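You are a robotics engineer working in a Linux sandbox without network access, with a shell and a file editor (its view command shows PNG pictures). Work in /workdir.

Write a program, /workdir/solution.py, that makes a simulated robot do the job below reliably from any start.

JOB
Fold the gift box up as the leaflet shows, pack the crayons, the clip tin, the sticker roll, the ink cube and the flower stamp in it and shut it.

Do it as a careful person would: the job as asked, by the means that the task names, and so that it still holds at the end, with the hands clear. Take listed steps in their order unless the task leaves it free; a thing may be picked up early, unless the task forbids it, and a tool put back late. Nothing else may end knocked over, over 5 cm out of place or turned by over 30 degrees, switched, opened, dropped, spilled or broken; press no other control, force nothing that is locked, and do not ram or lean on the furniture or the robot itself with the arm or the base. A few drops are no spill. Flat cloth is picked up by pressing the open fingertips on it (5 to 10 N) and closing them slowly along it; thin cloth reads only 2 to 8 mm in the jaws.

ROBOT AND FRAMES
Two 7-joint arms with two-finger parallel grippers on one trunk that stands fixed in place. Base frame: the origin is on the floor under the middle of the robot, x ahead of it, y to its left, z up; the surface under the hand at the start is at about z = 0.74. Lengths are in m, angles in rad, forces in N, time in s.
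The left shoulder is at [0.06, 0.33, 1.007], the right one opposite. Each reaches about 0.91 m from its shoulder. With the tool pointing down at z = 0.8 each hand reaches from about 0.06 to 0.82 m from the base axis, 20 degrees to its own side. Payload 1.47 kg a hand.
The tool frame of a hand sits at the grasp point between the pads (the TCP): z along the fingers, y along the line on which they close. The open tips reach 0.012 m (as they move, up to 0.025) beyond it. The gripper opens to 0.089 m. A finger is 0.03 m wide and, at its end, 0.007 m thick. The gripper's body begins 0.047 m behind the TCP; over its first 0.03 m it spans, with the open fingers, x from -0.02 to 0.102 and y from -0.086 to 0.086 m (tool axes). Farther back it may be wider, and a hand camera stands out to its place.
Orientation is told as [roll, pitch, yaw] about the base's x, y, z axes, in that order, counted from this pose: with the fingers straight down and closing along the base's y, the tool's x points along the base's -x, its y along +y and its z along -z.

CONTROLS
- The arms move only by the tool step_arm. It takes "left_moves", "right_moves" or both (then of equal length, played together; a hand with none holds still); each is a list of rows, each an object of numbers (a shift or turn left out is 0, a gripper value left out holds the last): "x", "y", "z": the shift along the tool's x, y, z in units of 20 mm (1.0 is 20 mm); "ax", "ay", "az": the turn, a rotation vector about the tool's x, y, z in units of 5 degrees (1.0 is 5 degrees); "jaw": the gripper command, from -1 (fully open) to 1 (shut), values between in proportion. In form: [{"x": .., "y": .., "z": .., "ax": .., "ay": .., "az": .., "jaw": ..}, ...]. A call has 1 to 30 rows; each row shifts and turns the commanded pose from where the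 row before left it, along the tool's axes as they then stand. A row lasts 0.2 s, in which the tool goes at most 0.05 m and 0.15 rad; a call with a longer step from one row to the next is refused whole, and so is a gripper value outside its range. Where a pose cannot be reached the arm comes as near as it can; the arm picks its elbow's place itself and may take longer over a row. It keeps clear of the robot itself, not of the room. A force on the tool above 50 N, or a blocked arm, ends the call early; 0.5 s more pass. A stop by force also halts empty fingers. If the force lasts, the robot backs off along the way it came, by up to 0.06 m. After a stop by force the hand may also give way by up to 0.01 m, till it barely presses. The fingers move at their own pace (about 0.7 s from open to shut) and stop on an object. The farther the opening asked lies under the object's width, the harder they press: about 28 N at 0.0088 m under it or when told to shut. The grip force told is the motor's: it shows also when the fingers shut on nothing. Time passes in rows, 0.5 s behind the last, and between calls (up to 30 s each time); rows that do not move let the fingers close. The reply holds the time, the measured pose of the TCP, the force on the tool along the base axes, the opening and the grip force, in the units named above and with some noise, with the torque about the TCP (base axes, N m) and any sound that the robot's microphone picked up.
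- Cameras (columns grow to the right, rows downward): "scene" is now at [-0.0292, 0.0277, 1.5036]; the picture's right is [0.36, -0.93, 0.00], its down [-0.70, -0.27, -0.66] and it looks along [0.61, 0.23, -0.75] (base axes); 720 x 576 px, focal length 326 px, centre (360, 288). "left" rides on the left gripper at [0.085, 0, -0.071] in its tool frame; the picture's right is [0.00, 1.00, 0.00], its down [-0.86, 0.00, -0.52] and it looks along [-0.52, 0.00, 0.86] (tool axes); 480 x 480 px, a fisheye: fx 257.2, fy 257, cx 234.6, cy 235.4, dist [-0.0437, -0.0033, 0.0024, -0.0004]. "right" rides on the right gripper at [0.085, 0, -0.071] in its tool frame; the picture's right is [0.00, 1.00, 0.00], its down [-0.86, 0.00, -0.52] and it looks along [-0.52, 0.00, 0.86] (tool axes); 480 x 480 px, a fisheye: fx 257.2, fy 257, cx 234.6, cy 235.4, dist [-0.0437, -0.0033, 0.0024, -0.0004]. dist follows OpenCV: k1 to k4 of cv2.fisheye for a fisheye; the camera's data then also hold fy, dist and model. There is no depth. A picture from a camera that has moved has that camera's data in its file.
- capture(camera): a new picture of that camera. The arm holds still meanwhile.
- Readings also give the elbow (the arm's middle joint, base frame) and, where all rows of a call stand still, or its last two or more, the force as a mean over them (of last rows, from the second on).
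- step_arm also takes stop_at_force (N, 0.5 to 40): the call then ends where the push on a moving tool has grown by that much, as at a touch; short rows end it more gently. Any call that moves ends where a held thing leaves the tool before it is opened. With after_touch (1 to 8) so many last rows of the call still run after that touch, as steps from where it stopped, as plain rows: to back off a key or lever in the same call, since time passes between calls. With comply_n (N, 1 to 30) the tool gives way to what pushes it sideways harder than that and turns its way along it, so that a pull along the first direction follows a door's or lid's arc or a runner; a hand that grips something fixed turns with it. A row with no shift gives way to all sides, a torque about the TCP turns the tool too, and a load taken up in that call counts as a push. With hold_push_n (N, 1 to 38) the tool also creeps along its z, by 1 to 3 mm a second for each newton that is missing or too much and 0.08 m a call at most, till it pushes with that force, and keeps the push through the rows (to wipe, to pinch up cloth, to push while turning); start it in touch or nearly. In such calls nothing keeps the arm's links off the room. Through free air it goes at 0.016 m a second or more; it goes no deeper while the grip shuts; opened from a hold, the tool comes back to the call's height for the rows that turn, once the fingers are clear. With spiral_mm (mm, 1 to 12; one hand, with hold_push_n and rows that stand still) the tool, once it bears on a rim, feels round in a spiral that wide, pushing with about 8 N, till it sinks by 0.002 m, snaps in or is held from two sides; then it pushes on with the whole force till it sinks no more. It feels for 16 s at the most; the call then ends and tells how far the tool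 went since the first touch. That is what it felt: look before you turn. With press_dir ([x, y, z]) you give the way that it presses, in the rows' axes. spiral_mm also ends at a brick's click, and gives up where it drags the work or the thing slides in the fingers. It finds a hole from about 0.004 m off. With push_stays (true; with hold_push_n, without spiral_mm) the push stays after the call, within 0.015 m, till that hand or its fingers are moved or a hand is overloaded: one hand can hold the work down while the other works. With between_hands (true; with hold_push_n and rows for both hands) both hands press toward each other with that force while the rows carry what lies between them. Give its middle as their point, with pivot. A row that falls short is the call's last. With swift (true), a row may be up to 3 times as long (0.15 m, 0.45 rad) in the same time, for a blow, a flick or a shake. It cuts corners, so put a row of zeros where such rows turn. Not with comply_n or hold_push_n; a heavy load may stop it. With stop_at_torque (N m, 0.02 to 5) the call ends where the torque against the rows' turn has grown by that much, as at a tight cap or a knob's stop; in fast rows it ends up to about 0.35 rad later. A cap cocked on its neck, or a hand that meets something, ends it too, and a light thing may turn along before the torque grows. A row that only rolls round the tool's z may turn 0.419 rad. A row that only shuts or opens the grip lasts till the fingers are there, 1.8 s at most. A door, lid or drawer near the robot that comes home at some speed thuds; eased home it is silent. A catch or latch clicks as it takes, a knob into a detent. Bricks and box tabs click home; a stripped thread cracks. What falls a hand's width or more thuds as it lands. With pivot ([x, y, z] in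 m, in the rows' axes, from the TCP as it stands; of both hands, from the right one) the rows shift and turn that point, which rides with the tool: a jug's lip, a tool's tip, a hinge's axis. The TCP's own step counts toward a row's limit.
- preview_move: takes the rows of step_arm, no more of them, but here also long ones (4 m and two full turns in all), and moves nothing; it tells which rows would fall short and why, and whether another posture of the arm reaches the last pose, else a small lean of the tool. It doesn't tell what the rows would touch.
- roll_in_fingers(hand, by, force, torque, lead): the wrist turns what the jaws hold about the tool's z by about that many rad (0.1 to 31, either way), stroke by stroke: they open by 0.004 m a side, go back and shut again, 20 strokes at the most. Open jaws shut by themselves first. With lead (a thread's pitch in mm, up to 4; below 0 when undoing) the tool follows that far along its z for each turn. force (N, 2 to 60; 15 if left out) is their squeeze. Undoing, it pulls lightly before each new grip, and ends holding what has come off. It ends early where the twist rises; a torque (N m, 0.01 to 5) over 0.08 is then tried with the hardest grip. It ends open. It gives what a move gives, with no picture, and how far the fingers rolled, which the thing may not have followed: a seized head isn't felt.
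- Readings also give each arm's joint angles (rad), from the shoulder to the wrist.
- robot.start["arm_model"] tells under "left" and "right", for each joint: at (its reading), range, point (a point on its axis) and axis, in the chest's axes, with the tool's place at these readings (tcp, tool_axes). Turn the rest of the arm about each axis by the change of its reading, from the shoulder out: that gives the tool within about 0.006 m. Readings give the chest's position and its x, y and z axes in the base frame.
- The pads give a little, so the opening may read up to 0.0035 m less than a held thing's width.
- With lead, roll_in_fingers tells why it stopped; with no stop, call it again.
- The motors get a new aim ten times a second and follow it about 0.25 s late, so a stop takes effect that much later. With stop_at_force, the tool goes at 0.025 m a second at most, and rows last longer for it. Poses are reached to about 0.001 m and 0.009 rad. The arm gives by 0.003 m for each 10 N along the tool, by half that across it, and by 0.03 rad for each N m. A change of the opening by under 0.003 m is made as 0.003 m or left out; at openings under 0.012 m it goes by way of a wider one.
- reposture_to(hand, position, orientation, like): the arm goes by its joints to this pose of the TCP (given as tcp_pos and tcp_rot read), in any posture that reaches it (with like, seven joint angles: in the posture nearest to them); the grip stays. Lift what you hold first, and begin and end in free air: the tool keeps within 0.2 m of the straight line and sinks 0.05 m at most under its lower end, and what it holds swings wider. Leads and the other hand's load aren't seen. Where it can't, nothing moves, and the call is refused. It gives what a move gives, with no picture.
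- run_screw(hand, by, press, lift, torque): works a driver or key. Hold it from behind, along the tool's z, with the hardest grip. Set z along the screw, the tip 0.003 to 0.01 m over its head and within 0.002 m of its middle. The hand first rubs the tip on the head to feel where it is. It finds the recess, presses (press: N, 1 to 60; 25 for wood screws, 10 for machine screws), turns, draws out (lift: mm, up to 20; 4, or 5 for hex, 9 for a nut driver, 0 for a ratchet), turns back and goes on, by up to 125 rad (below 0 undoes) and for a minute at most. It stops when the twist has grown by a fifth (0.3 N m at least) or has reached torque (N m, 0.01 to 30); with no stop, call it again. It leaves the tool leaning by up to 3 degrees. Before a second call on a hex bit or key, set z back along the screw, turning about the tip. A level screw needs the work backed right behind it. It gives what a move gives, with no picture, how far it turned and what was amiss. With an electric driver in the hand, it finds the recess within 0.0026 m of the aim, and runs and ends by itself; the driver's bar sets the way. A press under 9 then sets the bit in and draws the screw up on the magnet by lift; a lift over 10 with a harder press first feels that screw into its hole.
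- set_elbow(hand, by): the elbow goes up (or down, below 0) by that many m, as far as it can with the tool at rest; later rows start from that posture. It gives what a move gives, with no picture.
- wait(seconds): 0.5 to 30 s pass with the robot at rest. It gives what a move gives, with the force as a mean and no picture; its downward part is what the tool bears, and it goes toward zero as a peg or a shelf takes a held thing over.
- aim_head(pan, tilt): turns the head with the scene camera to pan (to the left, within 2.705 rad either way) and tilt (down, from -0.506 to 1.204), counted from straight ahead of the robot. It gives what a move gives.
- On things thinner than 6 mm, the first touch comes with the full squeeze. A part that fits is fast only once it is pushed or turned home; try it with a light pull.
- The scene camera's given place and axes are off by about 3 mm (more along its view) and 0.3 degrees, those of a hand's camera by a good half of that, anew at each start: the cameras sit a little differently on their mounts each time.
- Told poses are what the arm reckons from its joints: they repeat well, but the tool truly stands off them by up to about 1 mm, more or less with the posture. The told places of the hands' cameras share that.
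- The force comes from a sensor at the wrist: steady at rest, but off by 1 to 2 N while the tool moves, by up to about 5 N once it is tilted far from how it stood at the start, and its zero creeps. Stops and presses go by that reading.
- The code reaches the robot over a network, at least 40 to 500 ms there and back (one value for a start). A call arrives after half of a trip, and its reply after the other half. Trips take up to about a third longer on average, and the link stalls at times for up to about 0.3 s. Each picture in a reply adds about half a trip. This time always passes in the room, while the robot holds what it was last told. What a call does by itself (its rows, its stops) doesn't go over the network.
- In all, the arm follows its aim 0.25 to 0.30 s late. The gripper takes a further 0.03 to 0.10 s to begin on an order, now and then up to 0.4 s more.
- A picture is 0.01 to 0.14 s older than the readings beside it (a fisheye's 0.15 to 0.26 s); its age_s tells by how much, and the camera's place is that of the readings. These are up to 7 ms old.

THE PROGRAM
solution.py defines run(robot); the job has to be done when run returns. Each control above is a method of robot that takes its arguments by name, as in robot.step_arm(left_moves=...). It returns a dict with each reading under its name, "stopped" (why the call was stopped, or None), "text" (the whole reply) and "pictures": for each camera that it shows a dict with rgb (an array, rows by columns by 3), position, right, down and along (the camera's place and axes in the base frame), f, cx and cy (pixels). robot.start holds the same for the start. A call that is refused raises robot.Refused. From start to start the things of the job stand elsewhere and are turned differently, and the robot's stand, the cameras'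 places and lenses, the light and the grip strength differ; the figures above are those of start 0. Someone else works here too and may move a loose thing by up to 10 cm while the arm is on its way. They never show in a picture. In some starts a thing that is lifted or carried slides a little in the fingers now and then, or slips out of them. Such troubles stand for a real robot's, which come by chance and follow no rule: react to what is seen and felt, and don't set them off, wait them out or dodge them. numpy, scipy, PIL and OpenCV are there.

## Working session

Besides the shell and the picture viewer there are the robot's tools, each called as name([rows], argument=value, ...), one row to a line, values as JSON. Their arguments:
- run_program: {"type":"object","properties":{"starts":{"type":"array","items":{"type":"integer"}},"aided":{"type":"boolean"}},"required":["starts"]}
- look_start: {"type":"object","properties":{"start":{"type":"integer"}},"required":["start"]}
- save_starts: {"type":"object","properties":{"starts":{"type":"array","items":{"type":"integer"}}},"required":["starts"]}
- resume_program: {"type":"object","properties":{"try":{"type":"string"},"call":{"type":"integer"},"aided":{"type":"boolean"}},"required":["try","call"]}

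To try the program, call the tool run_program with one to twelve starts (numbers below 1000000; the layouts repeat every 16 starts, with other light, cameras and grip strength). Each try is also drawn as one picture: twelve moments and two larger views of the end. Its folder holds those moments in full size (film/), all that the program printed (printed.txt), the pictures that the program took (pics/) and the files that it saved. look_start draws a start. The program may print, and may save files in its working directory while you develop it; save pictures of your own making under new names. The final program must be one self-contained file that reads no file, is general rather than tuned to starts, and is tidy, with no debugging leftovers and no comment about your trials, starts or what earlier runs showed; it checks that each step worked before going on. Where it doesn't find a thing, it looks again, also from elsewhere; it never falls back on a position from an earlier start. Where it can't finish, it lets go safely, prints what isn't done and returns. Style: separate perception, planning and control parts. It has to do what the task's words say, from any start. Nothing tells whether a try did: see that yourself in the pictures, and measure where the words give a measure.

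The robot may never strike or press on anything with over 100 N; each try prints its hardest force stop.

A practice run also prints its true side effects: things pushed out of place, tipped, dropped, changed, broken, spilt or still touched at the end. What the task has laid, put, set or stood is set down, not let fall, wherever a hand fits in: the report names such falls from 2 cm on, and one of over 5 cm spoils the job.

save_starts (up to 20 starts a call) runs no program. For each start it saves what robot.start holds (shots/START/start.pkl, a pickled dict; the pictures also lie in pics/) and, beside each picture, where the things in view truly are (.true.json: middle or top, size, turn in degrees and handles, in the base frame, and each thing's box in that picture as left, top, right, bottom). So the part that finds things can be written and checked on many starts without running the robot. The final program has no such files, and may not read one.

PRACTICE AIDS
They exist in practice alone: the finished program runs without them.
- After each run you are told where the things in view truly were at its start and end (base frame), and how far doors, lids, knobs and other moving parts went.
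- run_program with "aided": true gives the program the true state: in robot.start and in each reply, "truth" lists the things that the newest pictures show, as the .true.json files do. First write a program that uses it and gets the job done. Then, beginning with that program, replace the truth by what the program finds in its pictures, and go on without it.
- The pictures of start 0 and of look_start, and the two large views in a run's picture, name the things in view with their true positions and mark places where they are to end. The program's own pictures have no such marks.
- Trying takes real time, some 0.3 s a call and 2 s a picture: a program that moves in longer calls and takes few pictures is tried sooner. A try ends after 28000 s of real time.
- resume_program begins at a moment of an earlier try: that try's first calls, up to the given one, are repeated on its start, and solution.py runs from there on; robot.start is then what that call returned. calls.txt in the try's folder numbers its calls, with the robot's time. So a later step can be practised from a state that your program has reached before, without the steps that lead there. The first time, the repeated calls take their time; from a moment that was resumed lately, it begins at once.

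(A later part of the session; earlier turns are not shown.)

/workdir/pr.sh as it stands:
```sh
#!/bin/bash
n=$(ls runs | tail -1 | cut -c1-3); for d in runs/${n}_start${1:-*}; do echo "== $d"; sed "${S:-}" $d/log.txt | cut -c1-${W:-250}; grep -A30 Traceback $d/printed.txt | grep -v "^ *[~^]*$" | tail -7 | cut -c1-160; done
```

run_program(starts=[9,15,11,7,1], aided=true)

```text
start 9: the program ran to its end; ended at 73 s after 37 calls; force stops 0; side effects: none; picture: runs/047_start9/film.png
truly, at the start (base frame, m): gift box middle [0.616, 0.32, 0.741], turned -86.0 degrees; crayons middle [0.454, -0.032, 0.753], turned 110.0 degrees; gift box inside top [0.617, 0.32, 0.743], turned -86.0 degrees; clip tin middle [0.609, -0.011, 0.753], turned 124.0 degrees; sticker roll middle [0.503, 0.04, 0.753], turned 114.0 degrees; ink cube middle [0.572, 0.071, 0.753], turned 108.0 degrees; flower stamp middle [0.54, -0.042, 0.754], turned 122.0 degrees; gift box left front ear middle [0.512, 0.426, 0.741], turned to -0.0 degrees (shut 90.0, open 0.0); gift box front wall middle [0.523, 0.314, 0.741], turned to -0.0 degrees (shut 90.0, open 0.0); gift box wall top middle [0.498, 0.312, 0.741], turned to -0.0 degrees (shut 90.0, open 0.0); gift box inner wall middle [0.473, 0.31, 0.741], turned to 0.0 degrees (shut 90.0, open 0.0); cream goods tray middle [0.522, -0.001, 0.745], turned 114.0 degrees; gift box left side middle [0.607, 0.433, 0.741], turned to 0.0 degrees (shut 90.0, open 0.0); gift box right front ear middle [0.529, 0.201, 0.741], turned to -0.0 degrees (shut 90.0, open 0.0); gift box left back ear middle [0.7, 0.44, 0.741], turned to 0.0 degrees (shut 90.0, open 0.0); gift box back wall middle [0.709, 0.327, 0.741], turned to -0.0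 degrees (shut 90.0, open 0.0)
truly, at the end (base frame, m): gift box middle [0.439, 0.289, 0.742], turned -90.0 degrees; crayons middle [0.454, -0.032, 0.753], turned 110.0 degrees; gift box inside top [0.441, 0.289, 0.743], turned -90.0 degrees; clip tin middle [0.609, -0.011, 0.753], turned 124.0 degrees; sticker roll middle [0.503, 0.04, 0.753], turned 114.0 degrees; ink cube middle [0.572, 0.071, 0.753], turned 108.0 degrees; flower stamp middle [0.54, -0.042, 0.754], turned 122.0 degrees; gift box left side middle [0.439, 0.396, 0.757], turned to 45.8 degrees (shut 90.0, open 0.0); gift box left back ear middle [0.531, 0.396, 0.757], turned to 0.6 degrees (shut 90.0, open 0.0); gift box left front ear middle [0.343, 0.395, 0.757], turned to 1.0 degrees (shut 90.0, open 0.0); gift box back wall middle [0.533, 0.29, 0.742], turned to -0.1 degrees (shut 90.0, open 0.0); gift box front wall middle [0.346, 0.289, 0.742], turned to 0.6 degrees (shut 90.0, open 0.0); gift box wall top middle [0.321, 0.289, 0.742], turned to 0.0 degrees (shut 90.0, open 0.0); gift box left lid wing middle [0.623, 0.393, 0.742], turned to 0.0 degrees (shut 90.0, open 0.0); gift box right side middle [0.44, 0.177, 0.749], turned to 20.8 degrees (shut 90.0, open 0.0); gift box inner wall middle [0.297, 0.288, 0.742], turned to -0.0 degrees (shut 90.0, open 0.0)
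truly, parts that move: gift box left front ear turns from 90 (shut) to 0 (open) degrees: -0 at the start, -0 to 1.4 on the way, 1 at the end; gift box front wall turns from 90 (shut) to 0 (open) degrees: -0 at the start, -0 to 0.9 on the way, 0.6 at the end; gift box wall top turns from 90 (shut) to 0 (open) degrees: -0 at the start, -0 to -0 on the way, 0 at the end; gift box inner wall turns from 90 (shut) to 0 (open) degrees: 0 at the start, 0 to 0 on the way, -0 at the end; gift box left side turns from 90 (shut) to 0 (open) degrees: 0 at the start, -0.1 to 92.9 on the way, 45.8 at the end; gift box right front ear turns from 90 (shut) to 0 (open) degrees: -0 at the start, -0 to 1.4 on the way, 1 at the end; gift box left back ear turns from 90 (shut) to 0 (open) degrees: 0 at the start, 0 to 1.3 on the way, 0.6 at the end; gift box back wall turns from 90 (shut) to 0 (open) degrees: -0 at the start, -0.4 to 13.2 on the way, -0.1 at the end

start 15: the program crashed; ended at 10 s after 5 calls; force stops 0; side effects: none; picture: runs/047_start15/film.png
truly, at the start (base frame, m): gift box middle [0.594, 0.256, 0.741], turned -118.0 degrees; crayons middle [0.46, 0.004, 0.753], turned -3.0 degrees; gift box inside top [0.595, 0.255, 0.743], turned -118.0 degrees; clip tin middle [0.418, -0.147, 0.753], turned 11.0 degrees; sticker roll middle [0.506, -0.071, 0.753], turned 1.0 degrees; ink cube middle [0.508, -0.146, 0.753], turned -5.0 degrees; flower stamp middle [0.416, -0.072, 0.754], turned 9.0 degrees; gift box right front ear middle [0.457, 0.2, 0.741], turned to -0.0 degrees (shut 90.0, open 0.0); gift box front wall middle [0.511, 0.3, 0.741], turned to -0.0 degrees (shut 90.0, open 0.0); gift box wall top middle [0.489, 0.311, 0.741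], turned to -0.0 degrees (shut 90.0, open 0.0); gift box inner wall middle [0.468, 0.322, 0.741], turned to 0.0 degrees (shut 90.0, open 0.0); gift box right side middle [0.541, 0.156, 0.741], turned to 0.0 degrees (shut 90.0, open 0.0); cream goods tray middle [0.461, -0.071, 0.745], turned 1.0 degrees; gift box left front ear middle [0.562, 0.4, 0.741], turned to -0.0 degrees (shut 90.0, open 0.0); rag middle [0.577, -0.317, 0.75], its own corners [[0.436, -0.217, 0.741], [0.438, -0.39, 0.744], [0.723, -0.439, 0.741], [0.712, -0.225, 0.741]], 58% lying open; gift box right back ear middle [0.623, 0.113, 0.741], turned to 0.0 degrees (shut 90.0, open 0.0)
truly, at the end (base frame, m): gift box middle [0.594, 0.256, 0.741], turned -118.0 degrees; crayons middle [0.46, 0.004, 0.753], turned -3.0 degrees; gift box inside top [0.595, 0.255, 0.743], turned -118.0 degrees; clip tin middle [0.418, -0.147, 0.753], turned 11.0 degrees; sticker roll middle [0.506, -0.071, 0.753], turned 1.0 degrees; ink cube middle [0.508, -0.146, 0.753], turned -5.0 degrees; flower stamp middle [0.416, -0.072, 0.754], turned 9.0 degrees; gift box right side middle [0.541, 0.156, 0.741], turned to 0.0 degrees (shut 90.0, open 0.0); gift box left side middle [0.647, 0.356, 0.741], turned to 0.0 degrees (shut 90.0, open 0.0); gift box right back ear middle [0.623, 0.113, 0.741], turned to 0.0 degrees (shut 90.0, open 0.0); gift box right front ear middle [0.457, 0.2, 0.741], turned to -0.0 degrees (shut 90.0, open 0.0); gift box left back ear middle [0.728, 0.313, 0.741], turned to 0.0 degrees (shut 90.0, open 0.0); gift box left front ear middle [0.562, 0.4, 0.741], turned to -0.0 degrees (shut 90.0, open 0.0); gift box back wall middle [0.676, 0.213, 0.741], turned to -0.0 degrees (shut 90.0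, open 0.0); gift box front wall middle [0.511, 0.3, 0.741], turned to -0.0 degrees (shut 90.0, open 0.0); gift box wall top middle [0.489, 0.311, 0.741], turned to -0.0 degrees (shut 90.0, open 0.0)
truly, parts that move: gift box right front ear turns from 90 (shut) to 0 (open) degrees: -0 at the start, -0 to -0 on the way, -0 at the end; gift box front wall turns from 90 (shut) to 0 (open) degrees: -0 at the start, -0 to -0 on the way, -0 at the end; gift box wall top turns from 90 (shut) to 0 (open) degrees: -0 at the start, -0 to -0 on the way, -0 at the end; gift box inner wall turns from 90 (shut) to 0 (open) degrees: 0 at the start, 0 to 0 on the way, 0 at the end; gift box right side turns from 90 (shut) to 0 (open) degrees: 0 at the start, 0 to 0 on the way, 0 at the end; gift box left front ear turns from 90 (shut) to 0 (open) degrees: -0 at the start, -0 to -0 on the way, -0 at the end; gift box right back ear turns from 90 (shut) to 0 (open) degrees: 0 at the start, 0 to 0 on the way, 0 at the end; gift box left side turns from 90 (shut) to 0 (open) degrees: 0 at the start, 0 to 0 on the way, 0 at the end
Traceback (most recent call last):
  File "solution.py", line 424, in run
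    g.frame(); refit(g); slide2(g,path); g.frame(goal[:2],goal[2]); g.go(left=((-20,200,150),ori(0,-10),89))
                         ~~~~~~^^^^^^^^
  File "solution.py", line 208, in slide2
    g.go(**{h:(p+Z*70,R,0) for h,(p,R) in H.items()}); g.go(**{h:(p+Z*1.0,) for h,(p,R) in H.items()},ease=True)
                                                       ~~~~^^^^^^^^^^^^^^^^^^^^^^^^^^^^^^^^^^^^^^^^^^^^^^^^^^^^^
  File "solution.py", line 97, in go
    if 'out of reach' in r['text'] and s.strict: print(r['left_joint angles'],r['right_joint angles']); raise RuntimeError('reach')
                                                                                                        ^^^^^^^^^^^^^^^^^^^^^^^^^^^
RuntimeError: reach

start 11: the program ran to its end; ended at 82 s after 42 calls; force stops 0; side effects: none; picture: runs/047_start11/film.png
truly, at the start (base frame, m): gift box middle [0.408, 0.306, 0.741], turned -57.0 degrees; crayons middle [0.443, -0.041, 0.753], turned 98.0 degrees; gift box inside top [0.41, 0.307, 0.743], turned -57.0 degrees; clip tin middle [0.6, -0.054, 0.753], turned 112.0 degrees; sticker roll middle [0.507, 0.019, 0.753], turned 102.0 degrees; ink cube middle [0.581, 0.034, 0.753], turned 96.0 degrees; flower stamp middle [0.526, -0.069, 0.754], turned 110.0 degrees; gift box right side middle [0.47, 0.211, 0.741], turned to 0.0 degrees (shut 90.0, open 0.0); gift box right front ear middle [0.39, 0.159, 0.741], turned to -0.0 degrees (shut 90.0, open 0.0); gift box front wall middle [0.33, 0.255, 0.741], turned to -0.0 degrees (shut 90.0, open 0.0); gift box right back ear middle [0.548, 0.262, 0.741], turned to 0.0 degrees (shut 90.0, open 0.0); gift box back wall middle [0.486, 0.357, 0.741], turned to -0.0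 degrees (shut 90.0, open 0.0); gift box wall top middle [0.309, 0.241, 0.741], turned to -0.0 degrees (shut 90.0, open 0.0); gift box inner wall middle [0.289, 0.228, 0.741], turned to 0.0 degrees (shut 90.0, open 0.0); gift box left side middle [0.347, 0.401, 0.741], turned to 0.0 degrees (shut 90.0, open 0.0); gift box right lid wing middle [0.619, 0.32, 0.741], turned to 0.0 degrees (shut 90.0, open 0.0)
truly, at the end (base frame, m): gift box middle [0.431, 0.249, 0.742], turned -90.0 degrees; crayons middle [0.443, -0.041, 0.753], turned 98.0 degrees; gift box inside top [0.432, 0.249, 0.743], turned -90.0 degrees; clip tin middle [0.6, -0.054, 0.753], turned 112.0 degrees; sticker roll middle [0.507, 0.019, 0.753], turned 102.0 degrees; ink cube middle [0.581, 0.034, 0.753], turned 96.0 degrees; flower stamp middle [0.526, -0.069, 0.754], turned 110.0 degrees; gift box left side middle [0.43, 0.355, 0.757], turned to 45.7 degrees (shut 90.0, open 0.0); gift box left back ear middle [0.523, 0.355, 0.757], turned to 0.6 degrees (shut 90.0, open 0.0); gift box left front ear middle [0.335, 0.354, 0.757], turned to 1.0 degrees (shut 90.0, open 0.0); gift box back wall middle [0.524, 0.249, 0.742], turned to -0.1 degrees (shut 90.0, open 0.0); gift box front wall middle [0.337, 0.248, 0.742], turned to 0.7 degrees (shut 90.0, open 0.0); gift box wall top middle [0.312, 0.248, 0.742], turned to -0.0 degrees (shut 90.0, open 0.0); gift box left lid wing middle [0.614, 0.353, 0.742], turned to 0.0 degrees (shut 90.0, open 0.0); gift box right side middle [0.431, 0.137, 0.75], turned to 24.3 degrees (shut 90.0, open 0.0); gift box inner wall middle [0.288, 0.248, 0.742], turned to -0.0 degrees (shut 90.0, open 0.0)
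truly, parts that move: gift box right side turns from 90 (shut) to 0 (open) degrees: 0 at the start, -0.1 to 45.8 on the way, 24.3 at the end; gift box right front ear turns from 90 (shut) to 0 (open) degrees: -0 at the start, -0 to 1.4 on the way, 1.1 at the end; gift box front wall turns from 90 (shut) to 0 (open) degrees: -0 at the start, -0 to 1.1 on the way, 0.7 at the end; gift box right back ear turns from 90 (shut) to 0 (open) degrees: 0 at the start, 0 to 1.3 on the way, 1.1 at the end; gift box back wall turns from 90 (shut) to 0 (open) degrees: -0 at the start, -0.1 to 13.6 on the way, -0.1 at the end; gift box wall top turns from 90 (shut) to 0 (open) degrees: -0 at the start, -0 to -0 on the way, -0 at the end; gift box inner wall turns from 90 (shut) to 0 (open) degrees: 0 at the start, 0 to 0 on the way, -0 at the end; gift box left side turns from 90 (shut) to 0 (open) degrees: 0 at the start, 0 to 93.1 on the way, 45.7 at the end

start 7: the program ran to its end; ended at 76 s after 41 calls; force stops 0; side effects: none; picture: runs/047_start7/film.png
truly, at the start (base frame, m): gift box middle [0.525, 0.02, 0.741], turned -102.0 degrees; crayons middle [0.546, -0.237, 0.753], turned -104.0 degrees; gift box inside top [0.526, 0.02, 0.743], turned -102.0 degrees; clip tin middle [0.406, -0.166, 0.753], turned -90.0 degrees; sticker roll middle [0.464, -0.268, 0.753], turned -100.0 degrees; ink cube middle [0.39, -0.254, 0.753], turned -106.0 degrees; flower stamp middle [0.48, -0.179, 0.754], turned -92.0 degrees; gift box front wall middle [0.433, 0.04, 0.741], turned to -0.0 degrees (shut 90.0, open 0.0); gift box wall top middle [0.409, 0.045, 0.741], turned to -0.0 degrees (shut 90.0, open 0.0); gift box inner wall middle [0.385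, 0.05, 0.741], turned to 0.0 degrees (shut 90.0, open 0.0); gift box right side middle [0.501, -0.09, 0.741], turned to 0.0 degrees (shut 90.0, open 0.0); gift box left side middle [0.548, 0.131, 0.741], turned to 0.0 degrees (shut 90.0, open 0.0); gift box back wall middle [0.616, 0.001, 0.741], turned to -0.0 degrees (shut 90.0, open 0.0); gift box right front ear middle [0.408, -0.071, 0.741], turned to -0.0 degrees (shut 90.0, open 0.0); gift box left front ear middle [0.454, 0.151, 0.741], turned to -0.0 degrees (shut 90.0, open 0.0); gift box right back ear middle [0.592, -0.109, 0.741], turned to 0.0 degrees (shut 90.0, open 0.0)
truly, at the end (base frame, m): gift box middle [0.449, 0.079, 0.742], turned -93.0 degrees; crayons middle [0.546, -0.237, 0.753], turned -104.0 degrees; gift box inside top [0.451, 0.079, 0.743], turned -93.0 degrees; clip tin middle [0.406, -0.166, 0.753], turned -90.0 degrees; sticker roll middle [0.464, -0.268, 0.753], turned -100.0 degrees; ink cube middle [0.39, -0.254, 0.753], turned -106.0 degrees; flower stamp middle [0.48, -0.179, 0.754], turned -92.0 degrees; gift box left side middle [0.454, 0.185, 0.757], turned to 46.3 degrees (shut 90.0, open 0.0); gift box left back ear middle [0.547, 0.18, 0.757], turned to 0.9 degrees (shut 90.0, open 0.0); gift box left front ear middle [0.359, 0.19, 0.757], turned to 1.0 degrees (shut 90.0, open 0.0); gift box back wall middle [0.542, 0.075, 0.742], turned to -0.2 degrees (shut 90.0, open 0.0); gift box front wall middle [0.356, 0.084, 0.742], turned to 0.7 degrees (shut 90.0, open 0.0); gift box left lid wing middle [0.638, 0.173, 0.742], turned to 0.0 degrees (shut 90.0, open 0.0); gift box wall top middle [0.331, 0.085, 0.742], turned to -0.0 degrees (shut 90.0, open 0.0); gift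 box right side middle [0.444, -0.032, 0.751], turned to 25.2 degrees (shut 90.0, open 0.0); gift box right front ear middle [0.349, -0.027, 0.751], turned to 1.0 degrees (shut 90.0, open 0.0)
truly, parts that move: gift box front wall turns from 90 (shut) to 0 (open) degrees: -0 at the start, -0 to 1.1 on the way, 0.7 at the end; gift box wall top turns from 90 (shut) to 0 (open) degrees: -0 at the start, -0 to -0 on the way, -0 at the end; gift box inner wall turns from 90 (shut) to 0 (open) degrees: 0 at the start, 0 to 0 on the way, -0 at the end; gift box right side turns from 90 (shut) to 0 (open) degrees: 0 at the start, -0.1 to 45 on the way, 25.2 at the end; gift box left side turns from 90 (shut) to 0 (open) degrees: 0 at the start, -0.1 to 93.6 on the way, 46.3 at the end; gift box back wall turns from 90 (shut) to 0 (open) degrees: -0 at the start, -0.2 to 13.7 on the way, -0.2 at the end; gift box right front ear turns from 90 (shut) to 0 (open) degrees: -0 at the start, -0 to 1.4 on the way, 1 at the end; gift box left front ear turns from 90 (shut) to 0 (open) degrees: -0 at the start, -0 to 1.3 on the way, 1 at the end

start 1: the program ran to its end; ended at 68 s after 37 calls; force stops 0; side effects: none; picture: runs/047_start1/film.png
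truly, at the start (base frame, m): gift box middle [0.454, 0.232, 0.741], turned -113.0 degrees; crayons middle [0.572, -0.065, 0.753], turned -112.0 degrees; gift box inside top [0.455, 0.231, 0.743], turned -113.0 degrees; clip tin middle [0.443, 0.023, 0.753], turned -98.0 degrees; sticker roll middle [0.487, -0.085, 0.753], turned -108.0 degrees; ink cube middle [0.416, -0.062, 0.753], turned -114.0 degrees; flower stamp middle [0.514, 0.001, 0.754], turned -100.0 degrees; cream goods tray middle [0.501, -0.042, 0.745], turned -108.0 degrees; rag middle [0.527, -0.317, 0.75], its own corners [[0.386, -0.217, 0.741], [0.388, -0.391, 0.744], [0.672, -0.44, 0.741], [0.662, -0.225, 0.741]], 58% lying open; gift box right back ear middle [0.494, 0.092, 0.741], turned to 0.0 degrees (shut 90.0, open 0.0); gift box right lid wing middle [0.582, 0.064, 0.741], turned to 0.0 degrees (shut 90.0, open 0.0); gift box right side middle [0.409, 0.128, 0.741], turned to 0.0 degrees (shut 90.0, open 0.0); gift box front wall middle [0.368, 0.269, 0.741], turned to -0.0 degrees (shut 90.0, open 0.0); gift box right front ear middle [0.321, 0.166, 0.741], turned to -0.0 degrees (shut 90.0, open 0.0); gift box wall top middle [0.345, 0.279, 0.741], turned to -0.0 degrees (shut 90.0, open 0.0); gift box back wall middle [0.539, 0.195, 0.741], turned to -0.0 degrees (shut 90.0, open 0.0)
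truly, at the end (base frame, m): gift box middle [0.438, 0.253, 0.741], turned -103.0 degrees; crayons middle [0.572, -0.065, 0.753], turned -112.0 degrees; gift box inside top [0.44, 0.253, 0.743], turned -103.0 degrees; clip tin middle [0.443, 0.023, 0.753], turned -98.0 degrees; sticker roll middle [0.487, -0.085, 0.753], turned -108.0 degrees; ink cube middle [0.416, -0.062, 0.753], turned -114.0 degrees; flower stamp middle [0.514, 0.001, 0.754], turned -100.0 degrees; gift box left side middle [0.465, 0.363, 0.742], turned to 0.3 degrees (shut 90.0, open 0.0); gift box left front ear middle [0.372, 0.385, 0.742], turned to 0.6 degrees (shut 90.0, open 0.0); gift box left back ear middle [0.555, 0.341, 0.742], turned to 0.2 degrees (shut 90.0, open 0.0); gift box front wall middle [0.348, 0.275, 0.742], turned to 0.4 degrees (shut 90.0, open 0.0); gift box wall top middle [0.323, 0.281, 0.742], turned to -0.0 degrees (shut 90.0, open 0.0); gift box back wall middle [0.529, 0.231, 0.742], turned to 0.0 degrees (shut 90.0, open 0.0); gift box inner wall middle [0.3, 0.286, 0.742], turned to -0.0 degrees (shut 90.0, open 0.0); gift box right side middle [0.412, 0.143, 0.745], turned to 9.3 degrees (shut 90.0, open 0.0); gift box right front ear middle [0.319, 0.166, 0.746], turned to 1.3 degrees (shut 90.0, open 0.0)
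truly, parts that move: gift box right back ear turns from 90 (shut) to 0 (open) degrees: 0 at the start, 0 to 0.8 on the way, 0.8 at the end; gift box right lid wing turns from 90 (shut) to 0 (open) degrees: 0 at the start, 0 to 1.4 on the way, 1.4 at the end; gift box right side turns from 90 (shut) to 0 (open) degrees: 0 at the start, -0.1 to 43.2 on the way, 9.3 at the end; gift box front wall turns from 90 (shut) to 0 (open) degrees: -0 at the start, -0 to 0.4 on the way, 0.4 at the end; gift box right front ear turns from 90 (shut) to 0 (open) degrees: -0 at the start, -0 to 1.3 on the way, 1.3 at the end; gift box wall top turns from 90 (shut) to 0 (open) degrees: -0 at the start, -0 to -0 on the way, -0 at the end; gift box back wall turns from 90 (shut) to 0 (open) degrees: -0 at the start, -0 to 12.9 on the way, 0 at the end; gift box left front ear turns from 90 (shut) to 0 (open) degrees: -0 at the start, -0 to 1.4 on the way, 0.6 at the end
```

```bash
cd /workdir; ./pr.sh
```

```text
== runs/047_start1
left [0.906, -0.895, -0.749, 2.089, -0.569, 1.758, -2.882] [ -38.   512.9 1220. ]
right [0.557, -0.586, -0.389, 2.138, -0.209, 1.553, -2.911] [ -33.1 -411.2 1278. ]
#3  |  box 454,232,1 y-23 t0
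#6 pressed |l 0.2,114.5,2.9 F 1.0,-0.0,9.1 o0 |r -0.2,-114.3,3.8 F 0.1,1.0,11.0 o0 |  box 0,0,1 y-23 t0
#7 slid |l -61.6,127.7,2.9 F 4.8,0.7,10.6 o0 |r -2.9,-97.3,3.8 F -0.1,-5.1,12.0 o0 |  box -22,14,1 y-13 t0
#11 flat0 |  box 10,-5,2 y-13 t0
#13 flat1 |  box 0,0,2 y-13 t0
#15 flat2 |  box 0,0,2 y-13 t0
#17 flat3 |  box 0,0,2 y-13 t0
#23 table |l 0.2,96.8,3.6 F 0.7,0.3,1.2 o89 |r -0.0,-116.4,3.7 F 0.8,1.1,17.8 o0 |  box -0,0,2 y-13 t0
#24 edge |l 0.3,89.7,3.6 F -0.6,3.0,0.0 o89 |r -0.0,-116.4,3.7 F 0.8,1.0,17.9 o0 |  box -0,0,2 y-13 t0
#25 pushed |l 0.6,89.6,4.4 F -0.5,5.5,-0.4 o89 |r -0.0,-116.5,3.7 F 0.4,0.8,17.8 o0 |  box -0,0,2 y-13 t0
#26 lift |l 0.7,80.8,63.3 F 1.1,4.6,0.5 o89 |r -0.5,-116.9,3.7 F 0.8,-0.3,18.2 o0 | B=4 SL=4 SR=14 box -0,-4,25 y-13 t15
#27 top |l -0.1,15.5,171.7 F -1.3,5.2,2.5 o89 |r -0.1,-117.1,4.1 F -0.5,-0.7,19.1 o0 | B=13 SL=7 SR=43 box -0,-29,69 y-13 t46
#28 let go |l 2.0,90.6,76.3 F 0.4,0.2,0.0 o89 |r -0.2,-117.9,3.5 F -0.7,-1.6,19.3 o0 | SR=2 box -0,0,6 y-13 t3
#29 under |l 0.2,75.1,46.3 F -0.1,-0.2,0.3 o89 |r -0.2,-117.9,3.5 F -0.5,-1.3,18.8 o0 | SR=2 box -0,0,4 y-13 t2
#30 scooped |l 0.0,33.1,160.5 F -0.3,0.2,0.0 o15 |r -0.2,-117.9,3.5 F -0.4,-2.1,19.2 o0 | SR=2 box -0,0,4 y-13 t2
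#31 pinched |l -0.1,38.2,156.8 F 0.4,0.1,0.0 o0 |r -0.2,-117.9,3.5 F -0.6,-1.2,18.9 o0 | SR=2 box -0,0,4 y-13 t2
#32 creased |l -0.0,37.4,155.7 F 0.1,0.0,0.4 o0 |r -0.2,-117.9,3.5 F -0.4,-1.8,19.5 o0 | SR=2 box -0,0,4 y-13 t2
#33 free |l 0.3,37.5,155.5 F 0.0,-0.1,0.4 o0 |r -0.6,-143.3,73.1 F -0.1,-0.5,0.7 o0 | SR=9 box -1,-1,1 y-13 t0
#34 folded |l 1.2,89.6,20.7 F 0.4,-0.6,-0.2 o0 |r -3.9,-147.3,73.1 F -0.1,-0.4,0.6 o0 | SR=9 box 9,-6,1 y-13 t0
#35 released |l 0.6,125.1,75.2 F 0.4,-0.4,0.2 o45 |r -3.9,-147.3,73.0 F -0.1,-0.6,0.4 o0 | SR=9 box 9,-6,1 y-13 t0
#37 creased | SR=9 box 9,-6,1 y-13 t0
== runs/047_start11
left [0.993, -0.958, -0.763, 2.079, -0.62, 1.806, -2.819] [ -28.9  532.  1207. ]
right [0.785, -0.651, -0.532, 2.129, -0.309, 1.59, -2.801] [ -21.  -449.2 1267.9]
#3  |  box 408,306,1 y33 t0
#6 pressed |l -0.2,113.5,2.7 F -1.5,-1.2,9.7 o0 |r 0.6,-114.2,3.8 F 0.5,1.3,10.5 o0 |  box -0,-0,1 y33 t0
#7 slid |l 54.0,46.2,2.6 F -2.8,5.6,11.0 o0 |r -65.2,-148.1,3.8 F 3.8,-0.6,9.8 o0 |  box -3,-43,1 y9 t0
#11 flat0 |  box -1,8,2 y9 t0
#13 flat1 |  box 0,-0,2 y9 t0
#15 flat2 |  box -0,-0,2 y9 t0
#17 flat3 |  box -0,-0,2 y9 t0
#28 table |l 0.7,96.4,3.1 F 0.6,-0.3,2.4 o89 |r 0.6,-116.4,3.5 F -0.1,3.0,18.1 o0 |  box 0,0,1 y9 t0
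#29 edge |l 0.3,89.6,3.2 F -0.1,2.6,0.1 o89 |r 0.6,-116.4,3.5 F -0.1,2.7,18.1 o0 |  box -0,-1,1 y9 t0
#30 pushed |l 0.6,89.2,3.1 F -0.2,5.4,0.2 o89 |r 0.7,-116.7,3.5 F -0.4,2.1,18.4 o0 |  box -0,-1,1 y9 t0
#31 lift |l 0.4,80.7,60.7 F -0.1,5.5,0.0 o89 |r 0.9,-117.6,3.7 F -0.9,0.8,19.0 o0 | B=4 SL=4 SR=14 box 0,-4,24 y9 t14
#32 top |l -0.7,14.6,170.3 F -1.8,5.6,3.0 o89 |r 0.8,-117.8,4.0 F -1.1,0.3,19.4 o0 | B=14 SL=8 SR=44 box -0,-29,68 y9 t46
#33 let go |l 2.1,89.0,73.0 F -0.1,-0.2,0.0 o89 |r 1.0,-118.1,3.7 F -1.2,-0.0,19.4 o0 | SR=4 box 1,-2,7 y9 t4
#34 under |l -0.6,75.7,45.8 F -0.5,1.0,-2.7 o89 |r 1.1,-119.2,3.5 F -0.9,-1.0,19.1 o0 | B=2 SR=10 box 0,-4,17 y9 t10
#35 scooped |l -0.5,33.0,159.6 F -0.7,0.8,-4.2 o15 |r 0.9,-119.3,5.3 F -3.0,-4.3,22.8 o0 | B=12 SL=3 SR=41 box -0,-33,75 y9 t48
#36 pinched |l -0.7,38.2,155.4 F 0.6,0.5,-2.5 o3 |r 1.1,-119.3,5.3 F -2.8,-3.8,22.6 o0 | B=12 SL=2 SR=41 box -0,-33,75 y9 t48
#37 creased |l -0.3,36.3,154.7 F 0.6,-2.0,-6.5 o3 |r 1.3,-118.9,4.3 F -2.1,-2.7,20.8 o0 | B=10 SR=46 box 1,-34,73 y9 t49
#38 free |l -0.3,37.6,155.2 F -0.6,0.6,-2.3 o3 |r 1.4,-143.4,74.7 F 0.1,-0.0,0.4 o0 | SL=5 SR=28 box 1,-37,79 y9 t45
#39 folded |l -0.5,90.1,20.9 F 0.1,0.1,0.7 o3 |r 22.5,-132.7,74.4 F 0.3,-0.2,0.2 o0 | SL=93 SR=24 box 1,0,3 y0 t1
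#40 released |l 0.1,124.7,74.5 F -0.4,0.1,-1.4 o45 |r 22.6,-132.9,74.3 F 0.2,-0.2,0.3 o0 | SL=46 SR=24 wR=11 box 1,-11,2 y0 t0
#42 creased | SL=46 SR=24 box 1,-11,2 y0 t0
== runs/047_start15
left [1.033, -0.993, -0.768, 2.077, -0.644, 1.829, -2.787] [ -24.   542.  1198.8]
right [1.154, -0.822, -0.702, 2.107, -0.497, 1.702, -2.583] [  15.1 -514.9 1236.2]
#3  |  box 594,256,1 y-28 t0
   !! 5 left off by 69.2 ['left hand out of reach, approached as far as the arm can: row 1 (row 1: joint 7 at its end (1 is at the shoulder); short by 0.022 m and 0.017 rad)']
   !! 5 right off by 46.9 ['left hand out of reach, approached as far as the arm can: row 1 (row 1: joint 7 at its end (1 is at the shoulder); short by 0.022 m and 0.017 rad)']
[2.25, -1.744, -1.185, 1.466, -1.614, 1.922, -3.061] [1.304, 0.766, -0.637, 1.684, 1.045, 0.579, -2.59]
  File "solution.py", line 424, in run
    g.frame(); refit(g); slide2(g,path); g.frame(goal[:2],goal[2]); g.go(left=((-20,200,150),ori(0,-10),89))
  File "solution.py", line 208, in slide2
    g.go(**{h:(p+Z*70,R,0) for h,(p,R) in H.items()}); g.go(**{h:(p+Z*1.0,) for h,(p,R) in H.items()},ease=True)
  File "solution.py", line 97, in go
    if 'out of reach' in r['text'] and s.strict: print(r['left_joint angles'],r['right_joint angles']); raise RuntimeError('reach')
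RuntimeError: reach
== runs/047_start7
left [0.637, -0.733, -0.658, 2.114, -0.419, 1.639, -3.058] [ -53.9  454.2 1252.1]
right [0.995, -0.737, -0.637, 2.119, -0.412, 1.644, -2.681] [  -3.8 -486.  1252.2]
#3  |  box 525,20,1 y-12 t0
#6 pressed |l 0.5,114.2,3.0 F 1.1,-1.9,10.8 o0 |r -0.6,-114.4,3.8 F -1.1,-0.1,10.7 o0 |  box 0,-0,1 y-12 t0
#7 slid |l -101.9,166.5,2.9 F 4.0,-1.4,14.2 o0 |r -67.2,-64.2,3.7 F 3.4,-5.8,10.8 o0 |  box -66,44,1 y-5 t0
#11 flat0 |  box 21,-11,2 y-5 t0
#13 flat1 |  box -0,0,2 y-5 t0
#15 flat2 |  box 0,0,2 y-5 t0
#17 flat3 |  box -0,0,2 y-5 t0
#27 table |l 1.4,96.0,3.9 F 0.2,-0.1,0.6 o89 |r -0.4,-116.6,3.4 F -0.3,-0.0,18.0 o0 |  box -0,0,2 y-5 t0
#28 edge |l 0.5,89.8,3.6 F 1.0,3.7,0.4 o89 |r -0.5,-116.7,3.4 F -0.4,0.2,18.0 o0 |  box -0,0,2 y-5 t0
#29 pushed |l 0.5,89.7,3.5 F 0.7,4.9,0.8 o89 |r -0.5,-116.7,3.4 F -0.4,0.1,18.2 o0 |  box 0,-1,2 y-5 t0
#30 lift |l 0.2,81.6,60.1 F 0.5,5.4,0.6 o89 |r -0.5,-117.1,3.5 F -0.7,-0.9,19.1 o0 | B=4 SL=4 SR=13 box -1,-3,23 y-5 t14
#31 top |l -0.4,15.9,170.3 F 0.4,4.3,2.3 o89 |r -0.5,-117.4,3.6 F -0.6,-1.1,18.7 o0 | B=14 SL=7 SR=45 box -0,-29,68 y-5 t46
#32 let go |l 2.9,92.9,72.6 F 0.3,-0.3,0.0 o89 |r -0.5,-117.5,3.3 F -0.9,-1.1,18.8 o0 | SR=6 box 0,-1,11 y-5 t6
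#33 under |l 0.6,77.2,45.3 F 0.7,-0.1,0.9 o89 |r -0.4,-117.7,3.3 F -0.5,-1.3,18.4 o0 | B=2 SR=10 box 0,-3,17 y-5 t10
#34 scooped |l -0.2,33.7,158.8 F 1.5,-0.9,-0.2 o16 |r -0.1,-118.1,5.0 F -2.2,-3.5,22.6 o0 | B=12 SL=3 SR=42 box -0,-32,75 y-5 t48
#35 pinched |l 0.4,38.8,154.4 F 0.2,-1.5,0.8 o3 |r -0.1,-118.1,5.0 F -2.2,-2.9,22.2 o0 | B=12 SL=2 SR=42 box -0,-32,75 y-5 t48
#36 creased |l 0.0,37.5,154.4 F 2.4,-5.2,-3.8 o3 |r 0.0,-117.9,4.2 F -1.2,-2.3,21.6 o0 | B=9 SR=45 box -0,-33,74 y-5 t49
#37 free |l 0.1,38.7,155.4 F 0.4,-1.5,1.3 o3 |r -0.6,-142.8,73.6 F 0.1,0.0,0.0 o0 | SL=4 SR=28 box -1,-36,79 y-5 t45
#38 folded |l 1.3,91.0,19.4 F 0.2,0.5,0.4 o3 |r 14.9,-153.9,73.5 F -0.2,-0.3,-0.1 o0 | SL=94 SR=25 box 1,0,3 y-3 t1
#39 released |l 1.2,125.9,73.6 F 0.1,-0.8,0.2 o44 |r 15.0,-153.8,73.4 F -0.1,-0.3,-0.3 o0 | SL=46 SR=25 box -0,-11,2 y-3 t0
#41 creased | SL=46 SR=25 box -0,-11,2 y-3 t0
== runs/047_start9
left [1.274, 1.044, -2.37, 2.066, 0.686, 1.881, 1.974] [ 162.9  116.  1187. ]
right [0.288, -0.543, -0.208, 2.142, -0.106, 1.534, -3.03] [ -40.  -371.1 1284. ]
#3  |  box 616,320,1 y4 t0
#6 pressed |l -0.8,114.0,2.8 F 2.5,1.3,9.5 o0 |r -0.3,-114.9,3.3 F 0.2,0.7,10.8 o0 |  box 0,-0,1 y4 t0
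#7 slid |l -166.3,106.0,2.8 F 5.4,1.3,13.0 o0 |r -179.7,-124.2,3.1 F 4.9,-1.5,12.3 o0 |  box -138,-5,2 y2 t0
#11 flat0 |  box 36,5,2 y2 t0
#13 flat1 |  box -0,0,2 y2 t0
#15 flat2 |  box -0,0,2 y2 t0
#17 flat3 |  box -0,0,2 y2 t0
#23 table |l -0.1,95.9,3.8 F 0.9,-0.2,1.4 o89 |r -0.6,-117.2,3.0 F -0.4,0.4,18.8 o0 |  box 0,0,2 y2 t0
#24 edge |l -1.1,90.0,3.5 F 0.7,3.6,-0.1 o89 |r -0.6,-117.2,3.0 F -0.6,0.2,18.8 o0 |  box 0,0,2 y2 t0
#25 pushed |l -1.1,89.9,3.4 F 0.8,5.1,0.5 o89 |r -0.6,-117.2,3.0 F -0.5,0.2,18.9 o0 |  box 0,0,1 y2 t0
#26 lift |l -2.5,82.0,60.7 F 0.2,5.8,0.4 o89 |r -0.7,-117.7,3.1 F -0.3,0.2,17.8 o0 | B=4 SL=4 SR=13 box -1,-3,24 y2 t14
#27 top |l -2.6,15.9,170.5 F -0.8,6.2,3.8 o89 |r -0.7,-117.9,3.4 F -0.6,-0.3,18.4 o0 | B=13 SL=7 SR=44 box -1,-28,69 y2 t46
#28 let go |l -1.2,91.2,80.0 F 0.0,0.0,0.4 o89 |r -0.5,-118.1,3.0 F -0.5,-0.5,18.2 o0 | SR=6 box -1,-1,11 y2 t6
#29 under |l -1.2,75.9,46.6 F -0.5,1.4,0.2 o89 |r -0.7,-118.5,3.1 F -0.5,-0.5,18.2 o0 | B=2 SR=10 box -1,-2,18 y2 t10
#30 scooped |l -1.5,33.0,160.2 F 0.1,0.3,-1.4 o16 |r -0.5,-118.9,4.8 F -2.9,-3.9,22.7 o0 | B=11 SL=3 SR=39 box -1,-32,77 y2 t48
#31 pinched |l -1.1,38.0,156.4 F -1.1,1.4,0.4 o3 |r -0.5,-118.9,4.8 F -2.4,-3.1,22.1 o0 | B=11 SL=2 SR=39 box -1,-32,77 y2 t48
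#32 creased |l -0.9,36.7,155.5 F -0.3,-0.2,-2.1 o3 |r -0.4,-118.7,4.2 F -1.7,-2.5,20.9 o0 | B=12 SR=44 box 0,-33,75 y2 t49
#33 free |l -1.1,37.6,155.7 F 0.2,0.2,0.4 o3 |r -0.9,-144.9,74.1 F -0.1,0.2,0.2 o0 | B=2 SL=6 SR=22 box -1,-38,81 y2 t44
#34 folded |l -0.7,90.3,20.9 F 0.4,0.0,0.7 o3 |r 41.0,-139.8,73.8 F -0.3,0.2,0.1 o0 | SL=93 SR=21 box 0,0,4 y0 t1
#35 released |l -1.4,125.2,75.3 F 0.2,0.0,0.0 o45 |r 41.0,-139.8,73.8 F -0.1,0.2,0.2 o0 | SL=46 SR=21 box -1,-11,2 y0 t0
#37 creased | SL=46 SR=21 box -1,-11,2 y0 t0
```

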